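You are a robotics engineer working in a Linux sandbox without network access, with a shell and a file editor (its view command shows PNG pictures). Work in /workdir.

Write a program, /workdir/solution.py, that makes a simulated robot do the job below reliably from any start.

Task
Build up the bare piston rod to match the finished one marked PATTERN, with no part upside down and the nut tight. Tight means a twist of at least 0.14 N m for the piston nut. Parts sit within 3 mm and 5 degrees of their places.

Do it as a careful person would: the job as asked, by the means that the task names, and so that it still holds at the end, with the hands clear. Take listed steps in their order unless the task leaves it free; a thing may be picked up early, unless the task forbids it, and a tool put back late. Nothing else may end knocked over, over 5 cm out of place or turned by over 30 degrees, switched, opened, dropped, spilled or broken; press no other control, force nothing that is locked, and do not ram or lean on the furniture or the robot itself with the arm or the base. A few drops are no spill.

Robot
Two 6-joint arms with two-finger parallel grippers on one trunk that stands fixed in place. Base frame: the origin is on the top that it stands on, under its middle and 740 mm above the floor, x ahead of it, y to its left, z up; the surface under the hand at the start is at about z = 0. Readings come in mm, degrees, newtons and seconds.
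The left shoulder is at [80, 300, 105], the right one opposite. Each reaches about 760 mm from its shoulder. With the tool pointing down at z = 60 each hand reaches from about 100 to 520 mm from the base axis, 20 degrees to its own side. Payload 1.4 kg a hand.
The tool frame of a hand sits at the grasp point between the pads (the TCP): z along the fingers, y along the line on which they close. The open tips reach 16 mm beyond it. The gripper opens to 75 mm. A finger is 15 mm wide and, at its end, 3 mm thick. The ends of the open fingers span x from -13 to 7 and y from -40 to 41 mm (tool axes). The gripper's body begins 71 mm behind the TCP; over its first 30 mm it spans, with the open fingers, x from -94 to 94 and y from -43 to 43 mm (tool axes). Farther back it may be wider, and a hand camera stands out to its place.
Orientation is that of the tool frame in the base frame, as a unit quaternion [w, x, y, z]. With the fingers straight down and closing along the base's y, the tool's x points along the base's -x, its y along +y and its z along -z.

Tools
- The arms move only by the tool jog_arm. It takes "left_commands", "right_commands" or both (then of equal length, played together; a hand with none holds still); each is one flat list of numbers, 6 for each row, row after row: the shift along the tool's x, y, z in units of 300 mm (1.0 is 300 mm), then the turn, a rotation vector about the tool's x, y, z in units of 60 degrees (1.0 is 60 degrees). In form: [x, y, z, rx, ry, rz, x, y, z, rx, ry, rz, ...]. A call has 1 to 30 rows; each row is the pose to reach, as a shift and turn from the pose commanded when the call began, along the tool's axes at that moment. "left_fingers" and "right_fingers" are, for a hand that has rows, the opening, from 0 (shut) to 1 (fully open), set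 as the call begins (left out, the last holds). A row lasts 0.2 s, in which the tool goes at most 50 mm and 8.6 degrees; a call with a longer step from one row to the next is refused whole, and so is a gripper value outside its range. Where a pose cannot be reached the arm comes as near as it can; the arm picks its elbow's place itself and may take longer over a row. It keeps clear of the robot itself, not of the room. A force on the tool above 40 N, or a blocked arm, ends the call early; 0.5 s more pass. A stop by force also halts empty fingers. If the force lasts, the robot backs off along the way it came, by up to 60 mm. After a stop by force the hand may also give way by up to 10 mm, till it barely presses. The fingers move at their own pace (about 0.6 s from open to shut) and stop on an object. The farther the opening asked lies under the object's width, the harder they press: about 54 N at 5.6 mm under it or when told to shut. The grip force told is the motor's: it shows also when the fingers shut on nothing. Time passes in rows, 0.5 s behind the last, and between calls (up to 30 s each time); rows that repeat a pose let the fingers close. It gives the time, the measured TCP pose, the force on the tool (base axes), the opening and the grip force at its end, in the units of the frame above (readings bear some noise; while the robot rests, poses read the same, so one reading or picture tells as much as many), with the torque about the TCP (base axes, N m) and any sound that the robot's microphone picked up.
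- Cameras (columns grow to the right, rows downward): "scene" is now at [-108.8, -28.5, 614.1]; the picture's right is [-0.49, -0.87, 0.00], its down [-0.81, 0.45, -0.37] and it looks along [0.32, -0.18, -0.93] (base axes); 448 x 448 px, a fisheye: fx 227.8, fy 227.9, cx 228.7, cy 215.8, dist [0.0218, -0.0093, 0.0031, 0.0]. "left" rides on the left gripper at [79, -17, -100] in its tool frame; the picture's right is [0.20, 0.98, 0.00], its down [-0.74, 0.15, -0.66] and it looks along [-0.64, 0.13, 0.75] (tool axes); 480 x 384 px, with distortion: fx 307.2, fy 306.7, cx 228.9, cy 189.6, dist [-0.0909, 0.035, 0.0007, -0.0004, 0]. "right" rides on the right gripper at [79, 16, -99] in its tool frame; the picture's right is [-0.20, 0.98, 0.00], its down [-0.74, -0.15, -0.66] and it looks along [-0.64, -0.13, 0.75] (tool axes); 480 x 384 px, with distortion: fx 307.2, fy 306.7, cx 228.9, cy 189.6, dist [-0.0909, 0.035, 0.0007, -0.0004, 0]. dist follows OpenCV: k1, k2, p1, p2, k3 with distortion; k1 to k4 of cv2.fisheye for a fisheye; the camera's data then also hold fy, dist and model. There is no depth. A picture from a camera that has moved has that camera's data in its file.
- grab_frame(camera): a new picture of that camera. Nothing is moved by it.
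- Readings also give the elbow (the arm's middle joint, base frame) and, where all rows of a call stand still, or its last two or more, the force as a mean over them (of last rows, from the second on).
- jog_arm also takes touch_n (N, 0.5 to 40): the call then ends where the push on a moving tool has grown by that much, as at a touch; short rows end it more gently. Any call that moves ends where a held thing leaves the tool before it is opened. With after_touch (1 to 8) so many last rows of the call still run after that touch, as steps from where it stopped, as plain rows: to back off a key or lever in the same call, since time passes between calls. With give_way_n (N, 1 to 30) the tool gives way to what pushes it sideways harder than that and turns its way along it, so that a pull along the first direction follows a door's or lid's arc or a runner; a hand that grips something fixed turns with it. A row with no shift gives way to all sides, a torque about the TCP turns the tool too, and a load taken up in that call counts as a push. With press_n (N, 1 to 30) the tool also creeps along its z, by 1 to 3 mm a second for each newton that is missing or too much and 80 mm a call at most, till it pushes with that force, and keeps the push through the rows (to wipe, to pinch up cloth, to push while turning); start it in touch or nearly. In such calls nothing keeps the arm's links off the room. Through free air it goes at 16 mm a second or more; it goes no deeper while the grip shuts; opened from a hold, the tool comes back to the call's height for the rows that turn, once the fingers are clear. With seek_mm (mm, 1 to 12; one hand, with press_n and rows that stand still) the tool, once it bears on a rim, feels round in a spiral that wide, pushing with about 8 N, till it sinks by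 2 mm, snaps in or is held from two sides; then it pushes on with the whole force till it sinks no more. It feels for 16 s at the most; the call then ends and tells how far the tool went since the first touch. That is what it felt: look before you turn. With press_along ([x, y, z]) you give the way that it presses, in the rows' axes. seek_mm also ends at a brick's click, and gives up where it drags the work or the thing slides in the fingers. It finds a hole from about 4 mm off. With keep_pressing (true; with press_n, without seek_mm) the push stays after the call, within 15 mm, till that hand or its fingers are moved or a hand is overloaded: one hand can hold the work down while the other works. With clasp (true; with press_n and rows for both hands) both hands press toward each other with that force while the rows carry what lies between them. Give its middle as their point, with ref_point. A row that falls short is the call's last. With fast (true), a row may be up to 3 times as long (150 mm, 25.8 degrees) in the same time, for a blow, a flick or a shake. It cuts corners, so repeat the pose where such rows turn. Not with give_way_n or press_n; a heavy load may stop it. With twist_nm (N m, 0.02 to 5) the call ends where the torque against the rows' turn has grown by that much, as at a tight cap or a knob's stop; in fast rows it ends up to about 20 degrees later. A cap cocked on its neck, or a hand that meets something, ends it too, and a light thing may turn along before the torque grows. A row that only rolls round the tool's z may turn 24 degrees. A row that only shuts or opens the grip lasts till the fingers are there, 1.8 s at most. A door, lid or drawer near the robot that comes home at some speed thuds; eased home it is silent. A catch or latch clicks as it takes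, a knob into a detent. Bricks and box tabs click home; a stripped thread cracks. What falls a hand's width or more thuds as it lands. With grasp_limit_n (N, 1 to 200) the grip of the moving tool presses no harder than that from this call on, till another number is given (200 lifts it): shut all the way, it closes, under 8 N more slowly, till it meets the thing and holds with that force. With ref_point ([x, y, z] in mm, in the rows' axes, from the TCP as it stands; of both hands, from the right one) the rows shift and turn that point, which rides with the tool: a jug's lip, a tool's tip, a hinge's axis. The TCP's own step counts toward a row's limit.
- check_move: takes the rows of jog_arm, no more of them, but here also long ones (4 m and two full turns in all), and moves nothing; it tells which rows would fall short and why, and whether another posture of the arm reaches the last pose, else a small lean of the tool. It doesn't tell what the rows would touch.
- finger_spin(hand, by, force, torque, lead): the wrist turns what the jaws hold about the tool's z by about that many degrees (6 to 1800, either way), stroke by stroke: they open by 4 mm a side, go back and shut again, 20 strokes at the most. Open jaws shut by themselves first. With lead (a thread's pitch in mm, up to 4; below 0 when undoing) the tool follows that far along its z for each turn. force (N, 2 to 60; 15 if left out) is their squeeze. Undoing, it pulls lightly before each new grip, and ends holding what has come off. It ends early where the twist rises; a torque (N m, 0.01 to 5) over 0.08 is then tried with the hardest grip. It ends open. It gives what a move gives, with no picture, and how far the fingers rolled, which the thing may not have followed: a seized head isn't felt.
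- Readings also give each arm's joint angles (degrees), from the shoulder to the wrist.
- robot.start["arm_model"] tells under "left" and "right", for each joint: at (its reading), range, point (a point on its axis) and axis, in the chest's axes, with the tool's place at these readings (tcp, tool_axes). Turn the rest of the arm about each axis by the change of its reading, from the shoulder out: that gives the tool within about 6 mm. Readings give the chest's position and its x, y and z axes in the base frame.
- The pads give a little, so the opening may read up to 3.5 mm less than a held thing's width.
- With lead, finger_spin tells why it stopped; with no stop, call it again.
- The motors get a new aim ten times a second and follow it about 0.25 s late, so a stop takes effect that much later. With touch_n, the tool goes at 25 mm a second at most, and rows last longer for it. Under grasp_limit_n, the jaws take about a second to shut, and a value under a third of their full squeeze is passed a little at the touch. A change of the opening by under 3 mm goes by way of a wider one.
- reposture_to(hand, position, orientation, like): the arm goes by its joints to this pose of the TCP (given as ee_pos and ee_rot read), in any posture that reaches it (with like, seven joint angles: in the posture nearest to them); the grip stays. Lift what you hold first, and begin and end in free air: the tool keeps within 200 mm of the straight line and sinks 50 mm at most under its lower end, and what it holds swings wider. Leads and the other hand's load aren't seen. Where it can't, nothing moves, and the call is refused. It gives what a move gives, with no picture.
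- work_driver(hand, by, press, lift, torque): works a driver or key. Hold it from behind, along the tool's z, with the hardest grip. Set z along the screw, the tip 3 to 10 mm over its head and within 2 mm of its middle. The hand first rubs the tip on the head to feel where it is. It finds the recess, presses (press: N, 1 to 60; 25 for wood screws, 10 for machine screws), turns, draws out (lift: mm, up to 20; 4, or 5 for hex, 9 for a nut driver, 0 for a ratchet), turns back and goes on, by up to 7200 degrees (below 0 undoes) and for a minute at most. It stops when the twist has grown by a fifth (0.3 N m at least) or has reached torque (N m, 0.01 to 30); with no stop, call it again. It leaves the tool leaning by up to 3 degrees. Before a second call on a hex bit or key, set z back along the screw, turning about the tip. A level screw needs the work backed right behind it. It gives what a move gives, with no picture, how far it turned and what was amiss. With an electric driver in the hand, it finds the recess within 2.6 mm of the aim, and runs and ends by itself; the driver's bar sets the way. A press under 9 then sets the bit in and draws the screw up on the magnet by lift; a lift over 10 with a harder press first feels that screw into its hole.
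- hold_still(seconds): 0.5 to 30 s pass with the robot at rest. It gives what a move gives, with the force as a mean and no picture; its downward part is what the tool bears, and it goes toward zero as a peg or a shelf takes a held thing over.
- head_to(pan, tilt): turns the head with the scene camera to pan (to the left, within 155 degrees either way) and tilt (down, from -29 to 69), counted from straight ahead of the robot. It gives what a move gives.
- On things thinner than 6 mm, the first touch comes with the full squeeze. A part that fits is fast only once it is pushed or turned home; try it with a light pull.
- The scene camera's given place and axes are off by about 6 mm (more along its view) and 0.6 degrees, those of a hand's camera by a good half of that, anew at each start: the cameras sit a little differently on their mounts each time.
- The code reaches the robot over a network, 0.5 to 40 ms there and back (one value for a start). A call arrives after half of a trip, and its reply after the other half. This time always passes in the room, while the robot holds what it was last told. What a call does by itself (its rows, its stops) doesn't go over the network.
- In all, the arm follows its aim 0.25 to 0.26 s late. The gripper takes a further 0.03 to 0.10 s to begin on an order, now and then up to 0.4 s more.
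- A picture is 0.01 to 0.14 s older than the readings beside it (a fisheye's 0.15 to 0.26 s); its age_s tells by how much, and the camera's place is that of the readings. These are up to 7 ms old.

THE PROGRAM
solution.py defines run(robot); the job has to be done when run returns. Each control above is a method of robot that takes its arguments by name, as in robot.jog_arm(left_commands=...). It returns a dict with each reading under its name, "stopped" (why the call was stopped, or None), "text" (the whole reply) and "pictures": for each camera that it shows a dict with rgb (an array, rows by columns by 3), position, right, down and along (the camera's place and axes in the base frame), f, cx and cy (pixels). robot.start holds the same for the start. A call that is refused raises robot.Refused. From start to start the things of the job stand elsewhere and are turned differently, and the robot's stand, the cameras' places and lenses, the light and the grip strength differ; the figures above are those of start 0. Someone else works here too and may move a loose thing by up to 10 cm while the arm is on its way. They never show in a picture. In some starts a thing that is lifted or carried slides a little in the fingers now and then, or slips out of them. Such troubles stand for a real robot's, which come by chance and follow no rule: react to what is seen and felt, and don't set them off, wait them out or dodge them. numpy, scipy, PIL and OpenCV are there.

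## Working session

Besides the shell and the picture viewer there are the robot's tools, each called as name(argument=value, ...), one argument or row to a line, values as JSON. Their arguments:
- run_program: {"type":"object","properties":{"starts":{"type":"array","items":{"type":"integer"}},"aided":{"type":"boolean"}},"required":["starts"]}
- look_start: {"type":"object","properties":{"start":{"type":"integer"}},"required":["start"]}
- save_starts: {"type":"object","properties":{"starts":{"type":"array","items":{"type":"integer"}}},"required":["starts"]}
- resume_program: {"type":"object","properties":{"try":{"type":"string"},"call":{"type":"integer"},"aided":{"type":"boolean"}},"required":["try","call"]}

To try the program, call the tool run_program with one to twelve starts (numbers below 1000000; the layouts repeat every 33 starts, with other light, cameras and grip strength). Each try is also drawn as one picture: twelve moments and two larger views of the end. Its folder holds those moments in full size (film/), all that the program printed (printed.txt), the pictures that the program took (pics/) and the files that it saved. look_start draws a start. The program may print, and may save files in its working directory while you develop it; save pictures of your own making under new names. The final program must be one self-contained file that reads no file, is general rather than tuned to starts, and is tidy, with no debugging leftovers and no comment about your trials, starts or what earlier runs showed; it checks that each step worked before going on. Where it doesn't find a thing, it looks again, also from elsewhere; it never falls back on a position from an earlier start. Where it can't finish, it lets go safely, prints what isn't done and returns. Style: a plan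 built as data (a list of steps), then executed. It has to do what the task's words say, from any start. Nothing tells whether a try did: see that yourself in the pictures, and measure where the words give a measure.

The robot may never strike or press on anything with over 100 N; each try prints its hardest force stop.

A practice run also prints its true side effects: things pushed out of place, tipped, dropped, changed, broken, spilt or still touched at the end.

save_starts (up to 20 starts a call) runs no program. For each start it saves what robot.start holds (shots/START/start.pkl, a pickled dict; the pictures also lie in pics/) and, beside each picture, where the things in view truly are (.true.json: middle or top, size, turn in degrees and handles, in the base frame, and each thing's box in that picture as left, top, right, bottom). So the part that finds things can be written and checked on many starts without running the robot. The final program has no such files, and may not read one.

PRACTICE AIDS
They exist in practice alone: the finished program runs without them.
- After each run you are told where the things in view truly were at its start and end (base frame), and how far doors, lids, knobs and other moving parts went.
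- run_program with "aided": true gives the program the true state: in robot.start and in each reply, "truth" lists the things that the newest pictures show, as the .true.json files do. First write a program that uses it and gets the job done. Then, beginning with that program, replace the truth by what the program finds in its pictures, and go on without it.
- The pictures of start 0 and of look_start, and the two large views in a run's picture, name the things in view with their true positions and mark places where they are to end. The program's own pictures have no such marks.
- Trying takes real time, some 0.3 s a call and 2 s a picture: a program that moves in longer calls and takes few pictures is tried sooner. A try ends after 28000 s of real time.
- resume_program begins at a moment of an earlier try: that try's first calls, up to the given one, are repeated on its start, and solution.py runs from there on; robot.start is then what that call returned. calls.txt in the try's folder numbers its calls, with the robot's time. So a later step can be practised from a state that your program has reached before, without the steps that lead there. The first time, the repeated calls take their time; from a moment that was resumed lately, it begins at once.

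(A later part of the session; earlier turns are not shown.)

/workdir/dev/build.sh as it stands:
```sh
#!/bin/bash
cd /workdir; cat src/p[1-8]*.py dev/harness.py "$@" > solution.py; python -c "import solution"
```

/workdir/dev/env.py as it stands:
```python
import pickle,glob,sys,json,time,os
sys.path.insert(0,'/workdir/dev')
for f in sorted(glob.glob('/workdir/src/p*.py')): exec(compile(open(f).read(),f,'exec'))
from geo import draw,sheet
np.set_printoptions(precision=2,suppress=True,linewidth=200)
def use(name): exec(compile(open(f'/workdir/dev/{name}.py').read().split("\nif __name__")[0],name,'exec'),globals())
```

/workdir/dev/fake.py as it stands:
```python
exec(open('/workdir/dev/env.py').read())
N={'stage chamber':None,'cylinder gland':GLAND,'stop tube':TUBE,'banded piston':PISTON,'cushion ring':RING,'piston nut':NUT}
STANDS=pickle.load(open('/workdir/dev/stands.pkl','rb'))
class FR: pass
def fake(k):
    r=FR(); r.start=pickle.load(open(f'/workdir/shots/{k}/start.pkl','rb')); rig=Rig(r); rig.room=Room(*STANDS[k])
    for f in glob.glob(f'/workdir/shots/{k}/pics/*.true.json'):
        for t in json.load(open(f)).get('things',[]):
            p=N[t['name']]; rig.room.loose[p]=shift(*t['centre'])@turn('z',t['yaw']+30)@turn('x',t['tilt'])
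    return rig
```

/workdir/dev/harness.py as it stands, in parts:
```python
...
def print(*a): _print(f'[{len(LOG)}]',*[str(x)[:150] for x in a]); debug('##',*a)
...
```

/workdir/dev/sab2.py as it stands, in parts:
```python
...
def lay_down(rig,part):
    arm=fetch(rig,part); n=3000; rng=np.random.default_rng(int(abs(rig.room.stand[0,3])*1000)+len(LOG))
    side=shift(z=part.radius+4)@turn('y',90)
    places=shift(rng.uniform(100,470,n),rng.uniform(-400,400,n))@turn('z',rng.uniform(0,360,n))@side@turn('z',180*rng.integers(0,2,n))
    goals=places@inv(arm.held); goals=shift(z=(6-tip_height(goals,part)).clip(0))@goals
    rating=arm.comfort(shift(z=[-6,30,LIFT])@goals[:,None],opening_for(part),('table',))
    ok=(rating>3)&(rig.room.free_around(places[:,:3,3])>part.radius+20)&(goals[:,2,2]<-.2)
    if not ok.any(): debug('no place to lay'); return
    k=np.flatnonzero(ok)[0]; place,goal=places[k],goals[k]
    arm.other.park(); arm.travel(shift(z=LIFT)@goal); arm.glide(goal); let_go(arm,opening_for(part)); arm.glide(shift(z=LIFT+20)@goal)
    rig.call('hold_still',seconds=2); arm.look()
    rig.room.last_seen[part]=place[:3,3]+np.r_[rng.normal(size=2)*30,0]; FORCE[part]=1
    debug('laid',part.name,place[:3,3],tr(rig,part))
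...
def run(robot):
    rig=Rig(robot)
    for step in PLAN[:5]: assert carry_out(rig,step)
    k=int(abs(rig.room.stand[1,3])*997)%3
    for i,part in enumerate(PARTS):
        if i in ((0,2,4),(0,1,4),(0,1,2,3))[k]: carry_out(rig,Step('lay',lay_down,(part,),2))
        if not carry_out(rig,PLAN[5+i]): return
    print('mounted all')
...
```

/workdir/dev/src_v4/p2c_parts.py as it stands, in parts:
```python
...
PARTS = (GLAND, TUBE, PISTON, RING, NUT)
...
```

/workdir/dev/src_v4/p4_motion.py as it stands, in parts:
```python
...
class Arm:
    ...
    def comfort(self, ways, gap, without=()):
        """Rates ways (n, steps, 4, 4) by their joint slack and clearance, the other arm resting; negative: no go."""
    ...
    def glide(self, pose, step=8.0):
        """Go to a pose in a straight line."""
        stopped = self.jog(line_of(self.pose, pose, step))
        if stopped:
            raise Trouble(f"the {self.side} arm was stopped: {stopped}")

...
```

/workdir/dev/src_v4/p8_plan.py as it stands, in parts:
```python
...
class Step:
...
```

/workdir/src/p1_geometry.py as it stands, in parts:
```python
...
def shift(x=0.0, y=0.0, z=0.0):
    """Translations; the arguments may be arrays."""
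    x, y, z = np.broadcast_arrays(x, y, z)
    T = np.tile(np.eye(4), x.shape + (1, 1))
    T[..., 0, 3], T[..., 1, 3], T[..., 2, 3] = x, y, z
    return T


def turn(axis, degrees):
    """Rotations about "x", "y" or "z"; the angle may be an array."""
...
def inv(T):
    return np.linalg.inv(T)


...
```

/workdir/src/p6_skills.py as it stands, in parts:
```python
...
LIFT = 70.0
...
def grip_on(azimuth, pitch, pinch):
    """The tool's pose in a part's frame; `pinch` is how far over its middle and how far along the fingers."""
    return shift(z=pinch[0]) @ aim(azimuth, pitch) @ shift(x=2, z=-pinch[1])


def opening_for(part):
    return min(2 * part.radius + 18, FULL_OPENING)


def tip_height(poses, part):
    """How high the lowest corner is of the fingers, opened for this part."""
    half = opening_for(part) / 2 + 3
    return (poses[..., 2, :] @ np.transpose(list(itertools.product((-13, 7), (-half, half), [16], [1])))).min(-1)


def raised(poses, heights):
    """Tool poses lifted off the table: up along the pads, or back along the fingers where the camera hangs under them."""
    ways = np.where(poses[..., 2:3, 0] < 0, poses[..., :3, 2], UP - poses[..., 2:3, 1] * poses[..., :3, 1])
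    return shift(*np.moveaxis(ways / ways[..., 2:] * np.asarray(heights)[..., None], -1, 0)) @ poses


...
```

```bash
cd /workdir; for d in runs/023_*; do echo == $d; grep -E "pick |laid|set down|no place|##|handover" $d/debug.txt | cut -c1-150; done
```

```text
== runs/023_start34
[51] pick gland left 18.83 15 roll 0.0 [370.1 243.4  16.1] [-0.  0. -1.]
[63] handover 45.26 [218.8  -2.5 221.1]
[83] laid gland [160.7  84.7  31. ] [('gland', 158.0, 69.0, 26.0, 101)]
[89] pick gland right 15.89 -90 roll 0.0 [157.9  76.2  22.5] [ 0.7 -0.7 -0.2]
[101] set down gland [ 312.8 -224.2   29. ] [np.float64(117.4), np.float64(112.1), np.float64(103.3), np.float64(118.3), np.float64(114.8), np.float64
[107] pick gland left 18.09 -64 roll 0.0 [ 312.8 -224.2   29. ] [-0.7  0.7 -0.2]
[141] pick stop tube left 11.97 -30 roll 0.0 [385.1 -54.5  14.4] [0. 0. 1.]
[175] pick piston left 12.87 -35 roll 0.0 [ 164.  -218.1   10.4] [ 0. -0.  1.]
[186] no place to lay
[209] pick cushion ring left 14.49 -35 roll 0.0 [291.4 245.    6.5] [-0.  0.  1.]
[242] pick nut left 9.54 -35 roll 0.0 [ 406.9 -124.5    8.7] [ 0. -0.  1.]
[244] ## lay: something is in the way of taking the nut
[245] pick nut right 5.14 -30 roll 0.0 [ 397.7 -125.3    9.1] [-0. -0.  1.]
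[258] no place to lay
[273] ## mounted all
[273] ## calls 273 real 652
== runs/023_start35
[53] pick gland left 18.83 30 roll 0.0 [424.7 129.2  16.4] [-0.  0. -1.]
[55] ## lay: the gland is not where it was
[60] pick gland left 18.84 15 roll 0.0 [487.8 157.8  15.9] [-0.  0. -1.]
[70] handover 48.66 [153.5   5.5 170. ]
[90] laid gland [271.1 -71.5  31. ] [('gland', 260.0, -63.0, 26.0, 100)]
[94] pick gland right 3.1 90 roll -0.27 [261.9 -64.   22.9] [-0.9  0.3 -0.2]
[108] set down gland [ 255.7 -110.5   25.8] [np.float64(117.1), np.float64(102.6), np.float64(117.3), np.float64(106.1), np.float64(118.0), np.float64
[115] pick gland left 18.8 -64 roll -0.0 [ 255.7 -110.5   25.8] [-0.6  0.8 -0.2]
[150] pick stop tube right 11.78 -35 roll 0.0 [ 356.4 -202.2   14.7] [ 0. -0.  1.]
[187] pick piston right 9.66 -30 roll 0.0 [ 450.7 -181.1    7.9] [0. 0. 1.]
[197] no place to lay
[217] pick cushion ring left 7.37 -35 roll 0.0 [309.6 238.9   4.9] [ 0. -0.  1.]
[244] pick nut right 12.26 -35 roll 0.0 [ 417.6 -281.1    8.6] [ 0. -0.  1.]
[255] no place to lay
[269] ## put the nut on the rod: the nut does not go onto the rod
[286] ## mounted all
[286] ## calls 286 real 624
== runs/023_start36
[56] pick gland left 18.86 15 roll 0.0 [305.3 220.1  17.9] [-0.  0. -1.]
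[66] handover 45.36 [ 368.5 -179.7  219.7]
[86] laid gland [ 410.8 -101.9   31. ] [('gland', 402.0, -105.0, 26.0, 100)]
[93] pick gland left 5.21 105 roll 0.27 [ 409.2 -105.8   22.6] [-0.8 -0.5 -0.2]
[105] set down gland [258.9 289.8  28.1] [np.float64(117.0), np.float64(116.7), np.float64(111.2), np.float64(105.9), np.float64(18.2), np.float64(117
[112] pick gland right 17.06 -57 roll -0.0 [258.9 289.8  28.1] [-0.  -1.  -0.2]
[146] pick stop tube right 9.26 -35 roll 0.0 [195.5 -32.5  14. ] [0. 0. 1.]
[184] pick piston right 9.34 -35 roll 0.0 [ 327.3 -228.1   17.1] [-0. -0.  1.]
[195] no place to lay
[213] pick cushion ring left 12.49 -35 roll 0.0 [429.2 331.    5.7] [ 0. -0.  1.]
[247] pick nut right 9.72 -35 roll 0.0 [ 239.8 -304.2    6.3] [0. 0. 1.]
[253] ## lay: the nut is not where it was
[255] pick nut right 9.75 -35 roll 0.0 [ 241.2 -303.4    8.3] [ 0. -0.  1.]
[258] ## lay: the nut is not where it was
[258] pick nut right 9.84 -35 roll 0.0 [ 237.9 -366.     8.5] [ 0. -0.  1.]
[287] ## mounted all
[287] ## calls 287 real 681
== runs/023_start37
[53] pick gland left 18.85 30 roll 0.0 [347.9 153.8  17. ] [ 0. -0. -1.]
[63] handover 48.47 [236.2 -12.  172.9]
[86] laid gland [174.1  20.   31. ] [('gland', 167.0, 17.0, 26.0, 100)]
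[96] pick gland right 10.62 -105 roll -0.0 [168.7  13.1  22.8] [-0.3 -0.9 -0.2]
[111] set down gland [ 356.7 -292.8   29.4] [np.float64(16.8), np.float64(117.6), np.float64(107.1), np.float64(18.3), np.float64(17.8), np.float64(17
[111] ## put the gland on the rod: the right arm finds no clear way
[113] set down gland [ 366.8 -281.3   29.4] [np.float64(115.9), np.float64(117.5), np.float64(113.9), np.float64(18.4), np.float64(17.0), np.float64(1
[120] pick gland right 17.1 -64 roll 0.0 [ 366.8 -281.3   29.4] [-0.4  0.9 -0.2]
[154] pick stop tube right 14.69 -35 roll 0.0 [ 453.2 -198.3   13.6] [-0.  0.  1.]
[165] no place to lay
[190] pick piston right 15.39 -35 roll 0.0 [ 262.3 -338.5   13.3] [-0. -0.  1.]
[202] no place to lay
[221] pick cushion ring right 14.54 -35 roll 0.0 [373.9  83.    5.5] [0. 0. 1.]
[232] no place to lay
[250] pick nut right 14.01 -35 roll 0.0 [ 439.7 -107.6    6.9] [-0.  0.  1.]
[277] ## mounted all
[277] ## calls 277 real 663
== runs/023_start41
[47] pick gland left 18.85 30 roll 0.0 [233.5 143.6  18.6] [-0. -0. -1.]
[58] handover 48.59 [285.3 158.2 171.1]
[80] laid gland [303.2 -34.7  31. ] [('gland', 294.0, -50.0, 26.0, 100)]
[85] pick gland right 5.34 -60 roll -0.27 [302.1 -41.3  21.3] [ 0.3 -0.9 -0.2]
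[97] set down gland [ 362.6 -278.4   27.9] [np.float64(118.2), np.float64(117.8), np.float64(118.0), np.float64(118.5), np.float64(108.2), np.float64(
[104] pick gland right 17.89 -64 roll 0.0 [ 362.6 -278.4   27.9] [-0.7 -0.7 -0.2]
[144] pick stop tube right 7.75 -35 roll 0.0 [ 441.2 -188.9   10. ] [-0.  0.  1.]
[149] ## lay: the stop tube is not where it was
[151] pick stop tube right 7.77 -35 roll 0.0 [ 443.7 -188.6   13.3] [-0.  0.  1.]
[154] ## lay: the stop tube is not where it was
[154] pick stop tube right 7.73 -35 roll 0.0 [ 444.9 -133.    12.7] [0. 0. 1.]
[191] pick piston right 6.56 -35 roll 0.0 [471.5 -69.8   8.2] [-0.  0.  1.]
[225] pick cushion ring right 8.64 -35 roll 0.0 [ 380.7 -130.5    4.9] [0. 0. 1.]
[258] pick nut right 8.29 -35 roll 0.0 [ 244.5 -138.5    8.3] [-0. -0.  1.]
[271] no place to lay
[287] ## mounted all
[287] ## calls 287 real 574
== runs/023_start44
[73] pick gland left 18.75 30 roll 0.0 [422.3 114.2  17.9] [-0.  0. -1.]
[86] handover 47.78 [252.9 -60.8 183.4]
[87] ## lay: the left arm was stopped on its way: stopped in row 10 (left hand): the held thing left the tool; the commanded pose is now the measured 
[94] pick gland left 18.85 30 roll 0.0 [348.1   7.2  18.5] [-0. -0. -1.]
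[107] handover 49.59 [187.5  45.5 156.2]
[130] laid gland [ 302.1 -363.6   31. ] [('gland', 287.0, -351.0, 26.0, 100)]
[135] pick gland right 14.89 -105 roll 0.0 [ 296.7 -350.9   21.3] [-1.   0.2 -0.2]
[145] set down gland [ 302.8 -304.1   26.1] [np.float64(18.3), np.float64(17.7), np.float64(18.7), np.float64(18.5), np.float64(17.9), np.float64(113.
[152] pick gland left 12.95 -50 roll 0.0 [ 302.8 -304.1   26.1] [-0.1  1.  -0.2]
[199] pick stop tube right 11.52 -35 roll 0.0 [ 232.5 -207.3   15. ] [0. 0. 1.]
[210] no place to lay
[232] pick piston right 11.48 -35 roll 0.0 [160.9 -76.1  11.3] [-0.  0.  1.]
[243] ## put the piston on the rod: the right arm was stopped on its way: stopped in row 12 (right hand): the held thing left the tool; the commanded 
[257] pick piston left 4.94 -50 roll 0.28 [263.4 -78.   19.9] [-0.3  1.   0. ]
[267] ## put the piston on the rod: the left arm was stopped: stopped in row 16 (left hand): the held thing left the tool; the commanded pose is now t
[281] pick piston left 17.88 -64 roll 0.0 [230.8 -21.4  17.8] [-0.4  0.9  0. ]
[314] pick cushion ring right 12.59 -35 roll 0.0 [470.9 -39.9   1.8] [-0. -0.  1.]
[344] pick nut right 9.15 -30 roll 0.0 [ 461.6 -322.7    4. ] [-0.  0.  1.]
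[346] ## lay: the nut is not where it was
[347] pick nut right 12.18 -35 roll 0.0 [ 446.4 -302.2    8.9] [0. 0. 1.]
[361] no place to lay
[376] ## mounted all
[376] ## calls 376 real 901
== runs/023_start47
[49] pick gland left 18.83 15 roll 0.0 [133.6  85.5  19.8] [-0. -0. -1.]
[63] handover 48.03 [377.3 -35.3 179.5]
[83] laid gland [173.5  16.6  31. ] [('gland', 172.0, 13.0, 26.0, 100)]
[93] pick gland left 17.31 105 roll -0.0 [168.6  14.8  22.3] [-0.7 -0.7 -0.2]
[106] set down gland [353.3 102.4  28.9] [np.float64(18.5), np.float64(17.7), np.float64(118.4), np.float64(18.2), np.float64(17.6), np.float64(18.7),
[112] pick gland right 18.64 -57 roll 0.0 [353.3 102.4  28.9] [ 0.3 -0.9 -0.2]
[152] pick stop tube right 14.68 -35 roll 0.0 [ 323.3 -354.7   13.6] [0. 0. 1.]
[162] no place to lay
[184] pick piston right 14.98 -35 roll 0.0 [ 324.9 -188.7    7.8] [0. 0. 1.]
[195] no place to lay
[215] pick cushion ring left 14.61 -35 roll 0.0 [212.2 232.6   2.2] [-0. -0.  1.]
[227] no place to lay
[252] pick nut right 4.75 -20 roll 0.0 [181.2 -72.5   8.1] [-0.  0.  1.]
[277] ## put the nut on the rod: the nut does not go onto the rod
[293] ## mounted all
[293] ## calls 293 real 673
== runs/023_start58
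[52] pick gland right 18.84 15 roll 0.0 [151.4  74.8  20.4] [-0.  0. -1.]
[58] ## lay: the gland is not where it was
[60] pick gland left 18.84 15 roll 0.0 [154.2  77.3  20.5] [-0.  0. -1.]
[63] ## lay: the gland is not where it was
[63] pick gland right 16.2 -15 roll 0.0 [104.7   9.9  20.3] [ 0. -0. -1.]
[75] handover 48.84 [174.3 -21.8 167.5]
[115] pick stop tube right 14.42 -35 roll 0.0 [386.4 -79.8  14. ] [ 0. -0.  1.]
[131] no place to lay
[153] pick piston right 9.79 -35 roll 0.0 [148.6 -42.1  11.1] [ 0. -0.  1.]
[187] pick cushion ring left 10.5 -35 roll 0.0 [322.3 224.2   5.2] [-0. -0.  1.]
[201] ## put the cushion ring on the rod: the left arm was stopped on its way: stopped in row 12 (left hand): the held thing left the tool; the comman
[209] pick cushion ring right 14.01 -30 roll 0.0 [286.1 173.3   4.6] [ 0. -0.  1.]
[238] pick nut right 14.24 -35 roll 0.0 [ 228.6 -174.9    8.5] [-0. -0.  1.]
[250] ## lay: the right arm was stopped: stopped in row 8 (right hand): the held thing left the tool; the commanded pose is now the measured one
[258] pick nut right 14.11 -35 roll 0.0 [ 224.8 -175.     7.6] [-0.  0.  1.]
[269] no place to lay
[281] ## put the nut on the rod: the nut does not go onto the rod
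[302] ## mounted all
[302] ## calls 302 real 646
== runs/023_start59
[51] pick gland left 18.82 0 roll 0.0 [214.  176.9  17.4] [-0.  0. -1.]
[54] ## lay: the gland is not where it was
[59] pick gland left 18.79 -15 roll 0.0 [232.3 264.5  18.1] [-0.  0. -1.]
[70] handover 44.7 [365.  213.5 178.8]
[90] laid gland [135.7  25.8  31. ] [('gland', 144.0, 18.0, 26.0, 100)]
[95] pick gland right 9.97 75 roll -0.0 [138.8  18.6  22. ] [ 1.  -0.2 -0.2]
[109] set down gland [ 391.6 -156.6   26.8] [np.float64(116.5), np.float64(118.1), np.float64(111.5), np.float64(118.1), np.float64(106.5), np.float64
[118] pick gland left 18.79 -64 roll 0.0 [ 391.6 -156.6   26.8] [-0.8  0.6 -0.2]
[152] pick stop tube left 14.17 -35 roll 0.0 [419.6 -36.5  16.5] [-0. -0.  1.]
[165] no place to lay
[187] pick piston left 14.45 -35 roll 0.0 [391.5 138.6   9.3] [-0. -0.  1.]
[222] pick cushion ring left 14.48 -35 roll 0.0 [244.5  67.9   4.3] [-0. -0.  1.]
[252] pick nut right 12.53 -35 roll 0.0 [ 274.8 -197.     7.3] [0. 0. 1.]
[268] no place to lay
[288] ## mounted all
[288] ## calls 288 real 662
== runs/023_start60
[50] pick gland left 18.85 30 roll 0.0 [287.3  24.7  14.2] [-0.  0. -1.]
[63] handover 51.56 [270.5 107.7 126.6]
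[86] laid gland [233.5   0.6  31. ] [('gland', 231.0, -5.0, 26.0, 100)]
[90] pick gland right 4.97 75 roll 0.27 [233.9  -6.5  20.2] [ 0.8 -0.5 -0.2]
[104] set down gland [196.4  93.6  27. ] [np.float64(106.9), np.float64(18.8), np.float64(106.8), np.float64(107.0), np.float64(107.2), np.float64(106
[111] pick gland right 5.89 -64 roll -0.27 [196.4  93.6  27. ] [ 0.9 -0.5 -0.2]
[145] pick stop tube right 13.92 -35 roll 0.0 [332.9 -76.3  15.4] [-0.  0.  1.]
[180] pick piston right 13.89 -35 roll 0.0 [ 273.6 -377.4    8.3] [ 0. -0.  1.]
[192] no place to lay
[213] pick cushion ring right 11.02 -35 roll 0.0 [439.2 106.6   6.2] [-0. -0.  1.]
[243] pick nut right 5.09 -25 roll 0.0 [ 155.7 -139.9    9.8] [-0. -0.  1.]
[254] no place to lay
[271] ## mounted all
[271] ## calls 271 real 606
```

```bash
cd /workdir; python - <<'E'
s=open('dev/sab2.py').read()
s=s.replace("side=shift(z=part.radius+4)@turn('y',90)","side=shift(z=np.hypot(part.radius,part.height/2)+1)@turn('y',rng.uniform(72,82,n))")
s=s.replace("((0,2,4),(0,1,4),(0,1,2,3))[k]","((1,2,4),(1,2,4),(1,2,3,4))[k]")
s=s.replace("shift(z=[-6,30,LIFT])@goals","shift(z=[-3,30,LIFT])@goals").replace("Step('lay',lay_down,(part,),2)","Step('lay',lay_down,(part,),4)")
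s=s.replace("arm.glide(shift(z=LIFT+20)@goal)","arm.glide(raised(goal,LIFT))")
open('dev/sab2.py','w').write(s)
E
cat > dev/t63.py <<'E'
exec(open('/workdir/dev/fake.py').read())
def debug(*a): pass
rig=fake(1); n=3000; rng=np.random.default_rng(0)
for part in PARTS[1:]:
    arm=rig.arms['left']; arm.held=inv(grip_on(0,-35,part.pinch))
    side=shift(z=np.hypot(part.radius,part.height/2)+1)@turn('y',rng.uniform(72,82,n))
    places=shift(rng.uniform(100,470,n),rng.uniform(-400,400,n))@turn('z',rng.uniform(0,360,n))@side@turn('z',180*rng.integers(0,2,n))
    goals=places@inv(arm.held); goals=shift(z=(6-tip_height(goals,part)).clip(0))@goals
    rating=arm.comfort(shift(z=[-3,30,LIFT])@goals[:,None],opening_for(part),('table',))
    print(part.name,((rating>3)&(goals[:,2,2]<-.2)).sum())
E
python dev/t63.py; dev/build.sh dev/sab2.py
```

```text
stop tube 255
piston 293
cushion ring 268
nut 272
```

run_program(
  starts=[34,38,39,42,45,46,48,61],
  aided=true,
)

```text
start 34: the program ran to its end; ended at 669 s after 383 calls; force stops 0; side effects: none; picture: runs/024_start34/film.png
truly, at the start (base frame, mm): cylinder gland middle [379.0, 230.0, 18.0], turned -77.0 degrees; stop tube middle [380.0, -68.0, 15.0], turned 16.0 degrees; banded piston middle [155.0, -223.0, 13.0], turned -26.0 degrees; cushion ring middle [300.0, 234.0, 6.0], turned -172.0 degrees; piston nut middle [390.0, -137.0, 9.0], turned -91.0 degrees
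truly, at the end (base frame, mm): cylinder gland middle [330.0, 25.0, 70.0], turned 89.0 degrees; stop tube middle [330.0, 25.0, 103.0], turned -90.0 degrees; banded piston middle [330.0, 25.0, 155.0], turned 141.0 degrees; cushion ring middle [330.0, 25.0, 174.0], turned 52.0 degrees; piston nut middle [330.0, 25.0, 199.0], turned 12.0 degrees
[142] put the stop tube on the rod: the stop tube is not where it was
[147] put the stop tube on the rod: the stop tube is not where it was
[321] put the nut on the rod: the fingers missed the nut
[351] put the nut on the rod: the nut does not go onto the rod
[366] put the nut on the rod: the nut does not go onto the rod
[383] mounted all
[383] calls 383 real 808

start 38: the program ran to its end; ended at 592 s after 351 calls; force stops 0; side effects: none; picture: runs/024_start38/film.png
truly, at the start (base frame, mm): cylinder gland middle [225.0, 100.0, 18.0], turned -90.0 degrees; stop tube middle [202.0, -211.0, 15.0], turned -54.0 degrees; cushion ring middle [313.0, 144.0, 6.0], turned -42.0 degrees
truly, at the end (base frame, mm): cylinder gland middle [230.0, -75.0, 70.0], turned -27.0 degrees; stop tube middle [230.0, -75.0, 103.0], turned -126.0 degrees; banded piston middle [230.0, -75.0, 155.0], turned -172.0 degrees; cushion ring middle [230.0, -75.0, 174.0], turned -48.0 degrees; piston nut middle [230.0, -75.0, 199.0], turned 88.0 degrees
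[334] put the nut on the rod: the nut does not go onto the rod
[351] mounted all
[351] calls 351 real 717

start 39: the program ran to its end; ended at 719 s after 306 calls; force stops 0; side effects: none; picture: runs/024_start39/film.png
truly, at the start (base frame, mm): 
truly, at the end (base frame, mm): cylinder gland middle [287.0, 39.0, 70.0], turned 22.0 degrees; stop tube middle [193.0, 328.0, 17.0], turned 105.0 degrees; banded piston middle [415.0, -4.0, 13.0], turned -168.0 degrees; cushion ring middle [198.0, -112.0, 6.0], turned -14.0 degrees
[57] put the gland on the rod: the gland is not where it was
[61] put the gland on the rod: the gland is not where it was
[73] put the gland on the rod: the left arm was stopped: stopped in row 11 (left hand): the held thing left the tool; the commanded pose is now the measure
[97] put the gland on the rod: the right arm was stopped on its way: stopped in row 20 (right hand): the held thing left the tool; the commanded pose is no
[154] lay: the left arm was stopped: stopped in row 9 (left hand): the held thing left the tool; the commanded pose is now the measured one
[164] lay: no hand gets at the stop tube
[173] lay: no hand gets at the stop tube
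[185] lay: no hand gets at the stop tube
[191] put the stop tube on the rod: no hand gets at the stop tube
[200] put the stop tube on the rod: no hand gets at the stop tube
[213] put the stop tube on the rod: no hand gets at the stop tube
[222] put the stop tube on the rod: no hand gets at the stop tube
[233] put the stop tube on the rod: no hand gets at the stop tube
[242] put the stop tube on the rod: no hand gets at the stop tube
[255] put the stop tube on the rod: no hand gets at the stop tube
[266] put the stop tube on the rod: no hand gets at the stop tube
[279] put the stop tube on the rod: no hand gets at the stop tube
[286] put the stop tube on the rod: no hand gets at the stop tube
[297] put the stop tube on the rod: no hand gets at the stop tube
[306] put the stop tube on the rod: no hand gets at the stop tube
[306] calls 306 real 847

start 42: the program ran to its end; ended at 580 s after 318 calls; force stops 0; side effects: none; picture: runs/024_start42/film.png
truly, at the start (base frame, mm): cylinder gland middle [216.0, 184.0, 18.0], turned -75.0 degrees; stop tube middle [239.0, 49.0, 15.0], turned 76.0 degrees; banded piston middle [465.0, 107.0, 13.0], turned 121.0 degrees; cushion ring middle [370.0, 140.0, 6.0], turned 84.0 degrees; piston nut middle [264.0, -54.0, 9.0], turned 36.0 degrees
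truly, at the end (base frame, mm): cylinder gland middle [330.0, 25.0, 70.0], turned 171.0 degrees; stop tube middle [330.0, 25.0, 103.0], turned 4.0 degrees; banded piston middle [330.0, 25.0, 155.0], turned 31.0 degrees; cushion ring middle [330.0, 25.0, 174.0], turned -155.0 degrees; piston nut middle [330.0, 25.0, 199.0], turned -77.0 degrees
[318] mounted all
[318] calls 318 real 706

start 45: the program ran to its end; ended at 911 s after 481 calls; force stops 0; side effects: none; picture: runs/024_start45/film.png
truly, at the start (base frame, mm): cylinder gland middle [297.0, 157.0, 18.0], turned -59.0 degrees; stop tube middle [259.0, -207.0, 15.0], turned -66.0 degrees; banded piston middle [514.0, 194.0, 13.0], turned 51.0 degrees; cushion ring middle [367.0, -46.0, 6.0], turned -21.0 degrees
truly, at the end (base frame, mm): cylinder gland middle [380.0, 75.0, 70.0], turned 155.0 degrees; stop tube middle [380.0, 75.0, 103.0], turned -37.0 degrees; banded piston middle [380.0, 75.0, 155.0], turned 64.0 degrees; cushion ring middle [380.0, 75.0, 174.0], turned -125.0 degrees; piston nut middle [380.0, 75.0, 199.0], turned -155.0 degrees
[298] put the cushion ring on the rod: the cushion ring does not go onto the rod
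[322] put the cushion ring on the rod: the cushion ring does not go onto the rod
[393] put the nut on the rod: the fingers missed the nut
[429] put the nut on the rod: the nut does not go onto the rod
[444] put the nut on the rod: the nut does not go onto the rod
[460] put the nut on the rod: the nut does not go onto the rod
[481] mounted all
[481] calls 481 real 1134

start 46: the program ran to its end; ended at 895 s after 495 calls; force stops 0; side effects: none; picture: runs/024_start46/film.png
truly, at the start (base frame, mm): cylinder gland middle [406.0, 90.0, 18.0], turned -97.0 degrees; stop tube middle [366.0, -281.0, 15.0], turned 149.0 degrees; banded piston middle [428.0, -137.0, 13.0], turned -52.0 degrees; cushion ring middle [207.0, -4.0, 6.0], turned 6.0 degrees; piston nut middle [344.0, 28.0, 9.0], turned -18.0 degrees
truly, at the end (base frame, mm): cylinder gland middle [330.0, -75.0, 70.0], turned -95.0 degrees; stop tube middle [330.0, -75.0, 103.0], turned 127.0 degrees; banded piston middle [330.0, -75.0, 155.0], turned -153.0 degrees; cushion ring middle [330.0, -75.0, 174.0], turned -20.0 degrees; piston nut middle [330.0, -75.0, 199.0], turned 133.0 degrees
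[55] put the gland on the rod: the gland is not where it was
[59] put the gland on the rod: the gland is not where it was
[349] put the cushion ring on the rod: the cushion ring does not go onto the rod
[412] put the nut on the rod: the fingers missed the nut
[441] put the nut on the rod: the rod's end does not show well
[454] put the nut on the rod: the nut does not go onto the rod
[470] put the nut on the rod: the nut does not go onto the rod
[475] put the nut on the rod: the rod's end does not show well
[495] mounted all
[495] calls 495 real 1142

start 48: the program ran to its end; ended at 1550 s after 659 calls; force stops 0; side effects: none; picture: runs/024_start48/film.png
truly, at the start (base frame, mm): cylinder gland middle [250.0, 69.0, 18.0], turned -94.0 degrees; stop tube middle [202.0, -85.0, 15.0], turned 7.0 degrees; banded piston middle [509.0, -159.0, 13.0], turned 37.0 degrees; cushion ring middle [353.0, -24.0, 6.0], turned -10.0 degrees; piston nut middle [249.0, -254.0, 9.0], turned -154.0 degrees
truly, at the end (base frame, mm): cylinder gland middle [330.0, -125.0, 70.0], turned -107.0 degrees; stop tube middle [737.0, -123.0, 17.0], turned 177.0 degrees; banded piston middle [509.0, -159.0, 13.0], turned 37.0 degrees; cushion ring middle [353.0, -25.0, 6.0], turned -10.0 degrees; piston nut middle [249.0, -254.0, 9.0], turned -154.0 degrees
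[110] lay: the right arm was stopped on its way: stopped in row 18 (right hand): the held thing left the tool; the commanded pose is now the measured one
[245] lay: not found: stop tube
[387] put the stop tube on the rod: not found: stop tube
[525] put the stop tube on the rod: not found: stop tube
[659] put the stop tube on the rod: not found: stop tube
[659] calls 659 real 1881

start 61: the program ran to its end; ended at 769 s after 427 calls; force stops 0; side effects: none; picture: runs/024_start61/film.png
truly, at the start (base frame, mm): cylinder gland middle [423.0, 203.0, 18.0], turned -66.0 degrees; stop tube middle [361.0, -161.0, 15.0], turned -145.0 degrees; banded piston middle [202.0, -110.0, 13.0], turned -105.0 degrees; piston nut middle [278.0, -126.0, 9.0], turned -46.0 degrees
truly, at the end (base frame, mm): cylinder gland middle [380.0, 75.0, 70.0], turned 157.0 degrees; stop tube middle [380.0, 75.0, 103.0], turned -152.0 degrees; banded piston middle [380.0, 75.0, 155.0], turned 174.0 degrees; cushion ring middle [380.0, 75.0, 174.0], turned -88.0 degrees; piston nut middle [380.0, 75.0, 199.0], turned -106.0 degrees
[220] put the piston on the rod: the left arm was stopped on its way: stopped in row 30 (left hand): the held thing left the tool; the commanded pose is now
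[240] put the piston on the rod: the left arm was stopped: stopped in row 12 (left hand): the held thing left the tool; the commanded pose is now the measur
[291] lay: the left arm was stopped on its way: stopped in row 1 (left hand): the held thing left the tool; the commanded pose is now the measured one
[427] mounted all
[427] calls 427 real 954
```

```bash
cd /workdir; for d in runs/024_*; do echo == $d; grep -E "pick |laid|set down|no place|##|handover" $d/debug.txt | cut -c1-125 | grep -v "gland\|handover"; done
```

```text
== runs/024_start34
[107] pick stop tube left 12.66 -35 roll 0.0 [385.3 -55.1  14.3] [0. 0. 1.]
[127] laid stop tube [449.7 210.3  23.7] [('stop ', 450.0, 204.0, 17.0, 90)]
[137] pick stop tube left 6.87 -50 roll 0.28 [443.  219.4  15.4] [-0.3  0.9  0. ]
[142] ## put the stop tube on the rod: the stop tube is not where it was
[144] pick stop tube left 17.99 -57 roll 0.0 [445.2 218.1  13.4] [-0.3  1.   0. ]
[147] ## put the stop tube on the rod: the stop tube is not where it was
[159] pick stop tube left 17.89 -64 roll -0.0 [416.1 288.   16.2] [-0.4  0.9  0. ]
[195] pick piston left 14.57 -35 roll 0.0 [ 168.1 -221.7   14.6] [0. 0. 1.]
[214] laid piston [ 236.1 -274.9   27.4] [('pisto', 234.0, -276.0, 23.0, 90)]
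[224] pick piston left 5.6 -50 roll -0.28 [ 243.1 -267.    21.5] [0. 1. 0.]
[258] pick cushion ring left 14.59 -35 roll 0.0 [292.2 244.8   5.6] [ 0. -0.  1.]
[288] pick nut left 9.4 -35 roll 0.0 [ 399.1 -123.7    9.6] [ 0. -0.  1.]
[305] laid nut [463.5  -9.3  15.2] [('nut', 454.0, -17.0, 10.0, 90)]
[309] pick nut right 5.42 75 roll 0.28 [460.4  -0.9   9.3] [-0.2  1.   0. ]
[321] ## put the nut on the rod: the fingers missed the nut
[329] pick nut left 18.39 -50 roll -0.0 [469.3  -0.   17.9] [-0.4  0.9  0. ]
[351] ## put the nut on the rod: the nut does not go onto the rod
[366] ## put the nut on the rod: the nut does not go onto the rod
[383] ## mounted all
[383] ## calls 383 real 808
== runs/024_start38
[113] pick stop tube right 12.53 -35 roll 0.0 [ 193.1 -209.3   14.3] [0. 0. 1.]
[131] laid stop tube [455.5 -94.2  23.7] [('stop ', 455.0, -99.0, 17.0, 90)]
[144] pick stop tube right 6.85 -64 roll 0.28 [446.  -97.9  16.3] [ 0.8  0.6 -0. ]
[178] pick piston right 12.68 -30 roll 0.0 [ 216.6 -398.7   10.3] [-0. -0.  1.]
[194] laid piston [438.7 -22.4  27.4] [('pisto', 433.0, -13.0, 23.0, 90)]
[202] pick piston right 5.03 -75 roll 0.28 [426.  -12.4  22.8] [0.9 0.5 0. ]
[213] set down piston [ 320.6 -324.4   22. ] [np.float64(118.2), np.float64(118.3), np.float64(118.1), np.float64(118.7), np.
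[220] pick piston right 18.22 -64 roll 0.0 [ 320.6 -324.4   22. ] [-0.5  0.9 -0. ]
[256] pick cushion ring left 14.29 -35 roll 0.0 [299.8 148.2   6.3] [0. 0. 1.]
[287] pick nut right 12.14 -30 roll 0.0 [ 123.9 -102.1    5.1] [-0. -0.  1.]
[307] laid nut [356.8 -35.5  15.2] [('nut', 356.0, -34.0, 10.0, 90)]
[311] pick nut left 6.34 -60 roll -0.28 [346.9 -31.9   9.3] [-0.8  0.5  0. ]
[334] ## put the nut on the rod: the nut does not go onto the rod
[351] ## mounted all
[351] ## calls 351 real 717
== runs/024_start39
[139] pick stop tube left 15.0 -35 roll 0.0 [328.3 -78.1  14.3] [-0.  0.  1.]
[154] ## lay: the left arm was stopped: stopped in row 9 (left hand): the held thing left the tool; the commanded pose is now
[164] pick stop tube left -0.02 -60 roll -0.28 [183.4 324.3  19.5] [ 1.   0.2 -0. ]
[164] ## lay: no hand gets at the stop tube
[173] pick stop tube left -0.16 -120 roll -0.28 [184.6 328.3  17.2] [ 1.   0.2 -0. ]
[173] ## lay: no hand gets at the stop tube
[185] pick stop tube left -0.16 -120 roll -0.28 [183.7 327.6  13.4] [1.  0.2 0. ]
[185] ## lay: no hand gets at the stop tube
[191] pick stop tube left -0.17 -120 roll -0.28 [184.5 327.6  17.3] [ 1.   0.2 -0. ]
[191] ## put the stop tube on the rod: no hand gets at the stop tube
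[200] pick stop tube left -0.18 -120 roll -0.28 [184.9 328.4  17. ] [1.  0.2 0. ]
[200] ## put the stop tube on the rod: no hand gets at the stop tube
[213] pick stop tube left -0.19 -120 roll -0.28 [184.4 327.3  17.2] [ 1.   0.2 -0. ]
[213] ## put the stop tube on the rod: no hand gets at the stop tube
[222] pick stop tube left -0.16 -120 roll -0.28 [183.8 326.7  16.4] [1.  0.2 0. ]
[222] ## put the stop tube on the rod: no hand gets at the stop tube
[233] pick stop tube left -0.13 -120 roll -0.28 [182.8 325.2  17. ] [1.  0.2 0. ]
[233] ## put the stop tube on the rod: no hand gets at the stop tube
[242] pick stop tube left -0.17 -120 roll -0.28 [183.9 328.2  16.8] [ 1.   0.2 -0. ]
[242] ## put the stop tube on the rod: no hand gets at the stop tube
[255] pick stop tube left -0.17 -120 roll -0.28 [182.2 326.3  12.2] [ 1.   0.2 -0. ]
[255] ## put the stop tube on the rod: no hand gets at the stop tube
[266] pick stop tube left -0.12 -120 roll -0.28 [182.3 325.7  16.5] [ 1.   0.2 -0. ]
[266] ## put the stop tube on the rod: no hand gets at the stop tube
[279] pick stop tube left -0.03 -60 roll 0.28 [181.9 325.5  16.6] [1.  0.2 0. ]
[279] ## put the stop tube on the rod: no hand gets at the stop tube
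[286] pick stop tube left -0.16 -120 roll -0.28 [184.2 328.7  16.7] [ 1.   0.2 -0. ]
[286] ## put the stop tube on the rod: no hand gets at the stop tube
[297] pick stop tube left -0.13 -60 roll -0.28 [182.5 326.   15.3] [ 1.   0.2 -0. ]
[297] ## put the stop tube on the rod: no hand gets at the stop tube
[306] pick stop tube left -0.18 -120 roll 0.28 [184.  328.4  16.3] [ 1.   0.2 -0. ]
[306] ## put the stop tube on the rod: no hand gets at the stop tube
[306] ## calls 306 real 847
== runs/024_start42
[97] pick stop tube left 14.04 -35 roll 0.0 [227.4  40.1  11.5] [0. 0. 1.]
[117] laid stop tube [421.4 176.7  23.7] [('stop ', 428.0, 168.0, 17.0, 90)]
[122] pick stop tube left 6.13 -50 roll -0.28 [416.8 163.5  17.6] [ 1.   0.2 -0. ]
[154] pick piston right 6.0 -35 roll 0.0 [452.6 104.   11.4] [ 0. -0.  1.]
[176] laid piston [443.4  79.6  27.4] [('pisto', 450.0, 75.0, 23.0, 90)]
[185] pick piston left 4.8 105 roll -0.28 [438.3  71.5  24.2] [ 0.6  0.8 -0. ]
[197] set down piston [ 280.6 -139.    22.2] [np.float64(117.7), np.float64(117.9), np.float64(113.7), np.float64(118.8), np.
[203] pick piston left 18.6 -64 roll 0.0 [ 280.6 -139.    22.2] [-0.9  0.4 -0. ]
[236] pick cushion ring left 14.47 -35 roll 0.0 [358.5 137.5   5.8] [-0. -0.  1.]
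[265] pick nut left 14.33 -35 roll 0.0 [256.8 -56.3  10.9] [-0. -0.  1.]
[283] laid nut [401.6  84.4  15.2] [('nut', 410.0, 98.0, 10.0, 90)]
[290] pick nut left 4.76 -60 roll -0.28 [399.3  93.1   9.9] [-0.7  0.7  0. ]
[318] ## mounted all
[318] ## calls 318 real 706
== runs/024_start45
[102] pick stop tube left 8.19 -35 roll 0.0 [ 256.5 -211.1   13.7] [-0.  0.  1.]
[119] laid stop tube [279.2 132.2  23.7] [('stop ', 269.0, 131.0, 17.0, 90)]
[124] pick stop tube left 5.63 -64 roll 0.28 [269.3 130.6  16.4] [-0.9  0.5 -0. ]
[158] pick piston left 12.36 -30 roll 0.0 [517.1 190.6  12.4] [0. 0. 1.]
[174] laid piston [453.3 -30.8  27.4] [('pisto', 448.0, -45.0, 23.0, 90)]
[182] pick piston left 2.54 75 roll 0.28 [448.7 -48.9  21.4] [ 0.9  0.3 -0. ]
[198] set down piston [265.  121.5  24.2] [np.float64(111.9), np.float64(115.0), np.float64(117.9), np.float64(116.7), np.flo
[204] pick piston left 18.48 -57 roll -0.0 [265.  121.5  24.2] [-0.1 -1.   0. ]
[240] pick cushion ring left 14.21 -35 roll 0.0 [358.5 -24.7  15.3] [0. 0. 1.]
[259] laid cushion ring [312.4 223.6  15.3] [('cushi', 309.0, 233.0, 13.0, 90)]
[264] pick cushion ring left 4.89 120 roll -0.28 [310.4 232.8   9.3] [-0.8  0.6 -0. ]
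[298] ## put the cushion ring on the rod: the cushion ring does not go onto the rod
[322] ## put the cushion ring on the rod: the cushion ring does not go onto the rod
[354] pick nut left 2.63 -35 roll 0.0 [445.5 -97.4   8.8] [ 0. -0.  1.]
[371] laid nut [ 207.9 -187.7   15.2] [('nut', 206.0, -188.0, 10.0, 90)]
[382] pick nut right 5.37 -105 roll 0.28 [ 202.4 -192.6   14.4] [-0.8  0.6 -0. ]
[393] ## put the nut on the rod: the fingers missed the nut
[404] pick nut left 18.33 -64 roll -0.0 [ 218.3 -187.3   18.1] [-0.9  0.5 -0. ]
[429] ## put the nut on the rod: the nut does not go onto the rod
[444] ## put the nut on the rod: the nut does not go onto the rod
[460] ## put the nut on the rod: the nut does not go onto the rod
[481] ## mounted all
[481] ## calls 481 real 1134
== runs/024_start46
[118] pick stop tube right 12.38 -35 roll 0.0 [ 366.5 -275.4   10.5] [0. 0. 1.]
[136] laid stop tube [ 251.6 -192.3   23.7] [('stop ', 253.0, -206.0, 17.0, 90)]
[149] pick stop tube right 6.31 75 roll 0.28 [ 256.4 -203.    17.8] [-0.  1. -0.]
[161] set down stop tube [ 347.7 -265.1   17.9] [np.float64(18.7), np.float64(113.2), np.float64(118.8), np.float64(118.6), n
[168] pick stop tube right 18.32 -57 roll -0.0 [ 347.7 -265.1   17.9] [-0.2 -1.   0. ]
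[203] pick piston right 12.76 -35 roll 0.0 [ 434.2 -128.5    9.3] [-0. -0.  1.]
[223] laid piston [262.1   5.6  27.4] [('pisto', 247.0, 2.0, 23.0, 90)]
[231] pick piston left 5.69 -64 roll -0.28 [249.4   5.2  18.6] [-1.   0.1 -0. ]
[264] pick cushion ring right 8.2 -30 roll 0.0 [208.1  -1.3   7.8] [-0.  0.  1.]
[282] laid cushion ring [218.3  53.1  15.3] [('cushi', 220.0, 41.0, 13.0, 90)]
[291] pick cushion ring right 6.32 -75 roll -0.28 [222.4  44.7  12.6] [0.4 0.9 0. ]
[306] set down cushion ring [249.8 117.6  17. ] [np.float64(111.5), np.float64(118.6), np.float64(117.2), np.float64(117.2), 
[313] pick cushion ring right 18.61 -57 roll 0.0 [249.8 117.6  17. ] [-0.4 -0.9 -0. ]
[349] ## put the cushion ring on the rod: the cushion ring does not go onto the rod
[372] pick nut left 6.38 -35 roll 0.0 [349.4  34.5   9.5] [ 0. -0.  1.]
[392] laid nut [314.7 391.4  15.2] [('nut', 317.0, 390.0, 10.0, 90)]
[403] pick nut left 4.71 -90 roll 0.28 [315.9 393.2  18.1] [-0.8  0.5  0. ]
[412] ## put the nut on the rod: the fingers missed the nut
[426] pick nut left 17.45 -64 roll -0.0 [326.6 404.   18.2] [-0.8  0.6  0. ]
[441] ## put the nut on the rod: the rod's end does not show well
[454] ## put the nut on the rod: the nut does not go onto the rod
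[470] ## put the nut on the rod: the nut does not go onto the rod
[475] ## put the nut on the rod: the rod's end does not show well
[495] ## mounted all
[495] ## calls 495 real 1142
== runs/024_start48
[97] pick stop tube right 11.32 -30 roll 0.0 [199.2 -81.8  15. ] [0. 0. 1.]
[110] ## lay: the right arm was stopped on its way: stopped in row 18 (right hand): the held thing left the tool; the command
[245] ## lay: not found: stop tube
[387] ## put the stop tube on the rod: not found: stop tube
[525] ## put the stop tube on the rod: not found: stop tube
[659] ## put the stop tube on the rod: not found: stop tube
[659] ## calls 659 real 1881
== runs/024_start61
[108] pick stop tube left 10.98 -35 roll 0.0 [ 365.4 -155.8   11.5] [0. 0. 1.]
[125] laid stop tube [307.7 -11.5  23.7] [('stop ', 301.0, -24.0, 17.0, 90)]
[130] pick stop tube right 4.91 90 roll 0.28 [303.1 -23.9  14. ] [ 1.   0.3 -0. ]
[144] set down stop tube [282.  -20.8  15.6] [np.float64(118.1), np.float64(115.9), np.float64(115.9), np.float64(115.8), np.
[151] pick stop tube left 18.66 -64 roll 0.0 [282.  -20.8  15.6] [ 1.  -0.1  0. ]
[183] pick piston left 13.51 -35 roll 0.0 [ 203.3 -108.6   13.9] [-0.  0.  1.]
[201] laid piston [123.9  30.   27.4] [('pisto', 121.0, 46.0, 23.0, 90)]
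[208] pick piston left 6.22 -64 roll 0.28 [122.2  46.8  22.9] [ 0.9  0.5 -0. ]
[220] ## put the piston on the rod: the left arm was stopped on its way: stopped in row 30 (left hand): the held thing left t
[227] pick piston left 13.51 -35 roll 0.0 [303.4  24.5   7.5] [0. 0. 1.]
[240] ## put the piston on the rod: the left arm was stopped: stopped in row 12 (left hand): the held thing left the tool; th
[247] pick piston left 13.52 -35 roll 0.0 [298.1  25.4   7.3] [-0.  0.  1.]
[280] pick cushion ring left 14.38 -35 roll 0.0 [497.7 233.1   6.5] [-0. -0.  1.]
[291] ## lay: the left arm was stopped on its way: stopped in row 1 (left hand): the held thing left the tool; the commanded 
[298] pick cushion ring left 14.37 -35 roll 0.0 [500.1 234.5   5.1] [ 0. -0.  1.]
[317] laid cushion ring [375.5 184.3  15.3] [('cushi', 372.0, 180.0, 13.0, 90)]
[324] pick cushion ring left 4.03 90 roll -0.28 [370.3 184.   12.5] [-1.   0.3  0. ]
[338] set down cushion ring [382.1 328.1  14.4] [np.float64(109.3), np.float64(117.8), np.float64(118.3), np.float64(118.4), 
[344] pick cushion ring left 18.51 -57 roll -0.0 [382.1 328.1  14.4] [ 0.7  0.7 -0. ]
[373] pick nut left 14.03 -35 roll 0.0 [ 283.9 -120.8    8.2] [-0. -0.  1.]
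[391] laid nut [ 273.6 -196.9   15.2] [('nut', 274.0, -196.0, 10.0, 90)]
[396] pick nut right 6.07 -60 roll 0.28 [ 274.2 -193.3   15.1] [ 0.4  0.9 -0. ]
[427] ## mounted all
[427] ## calls 427 real 954
```

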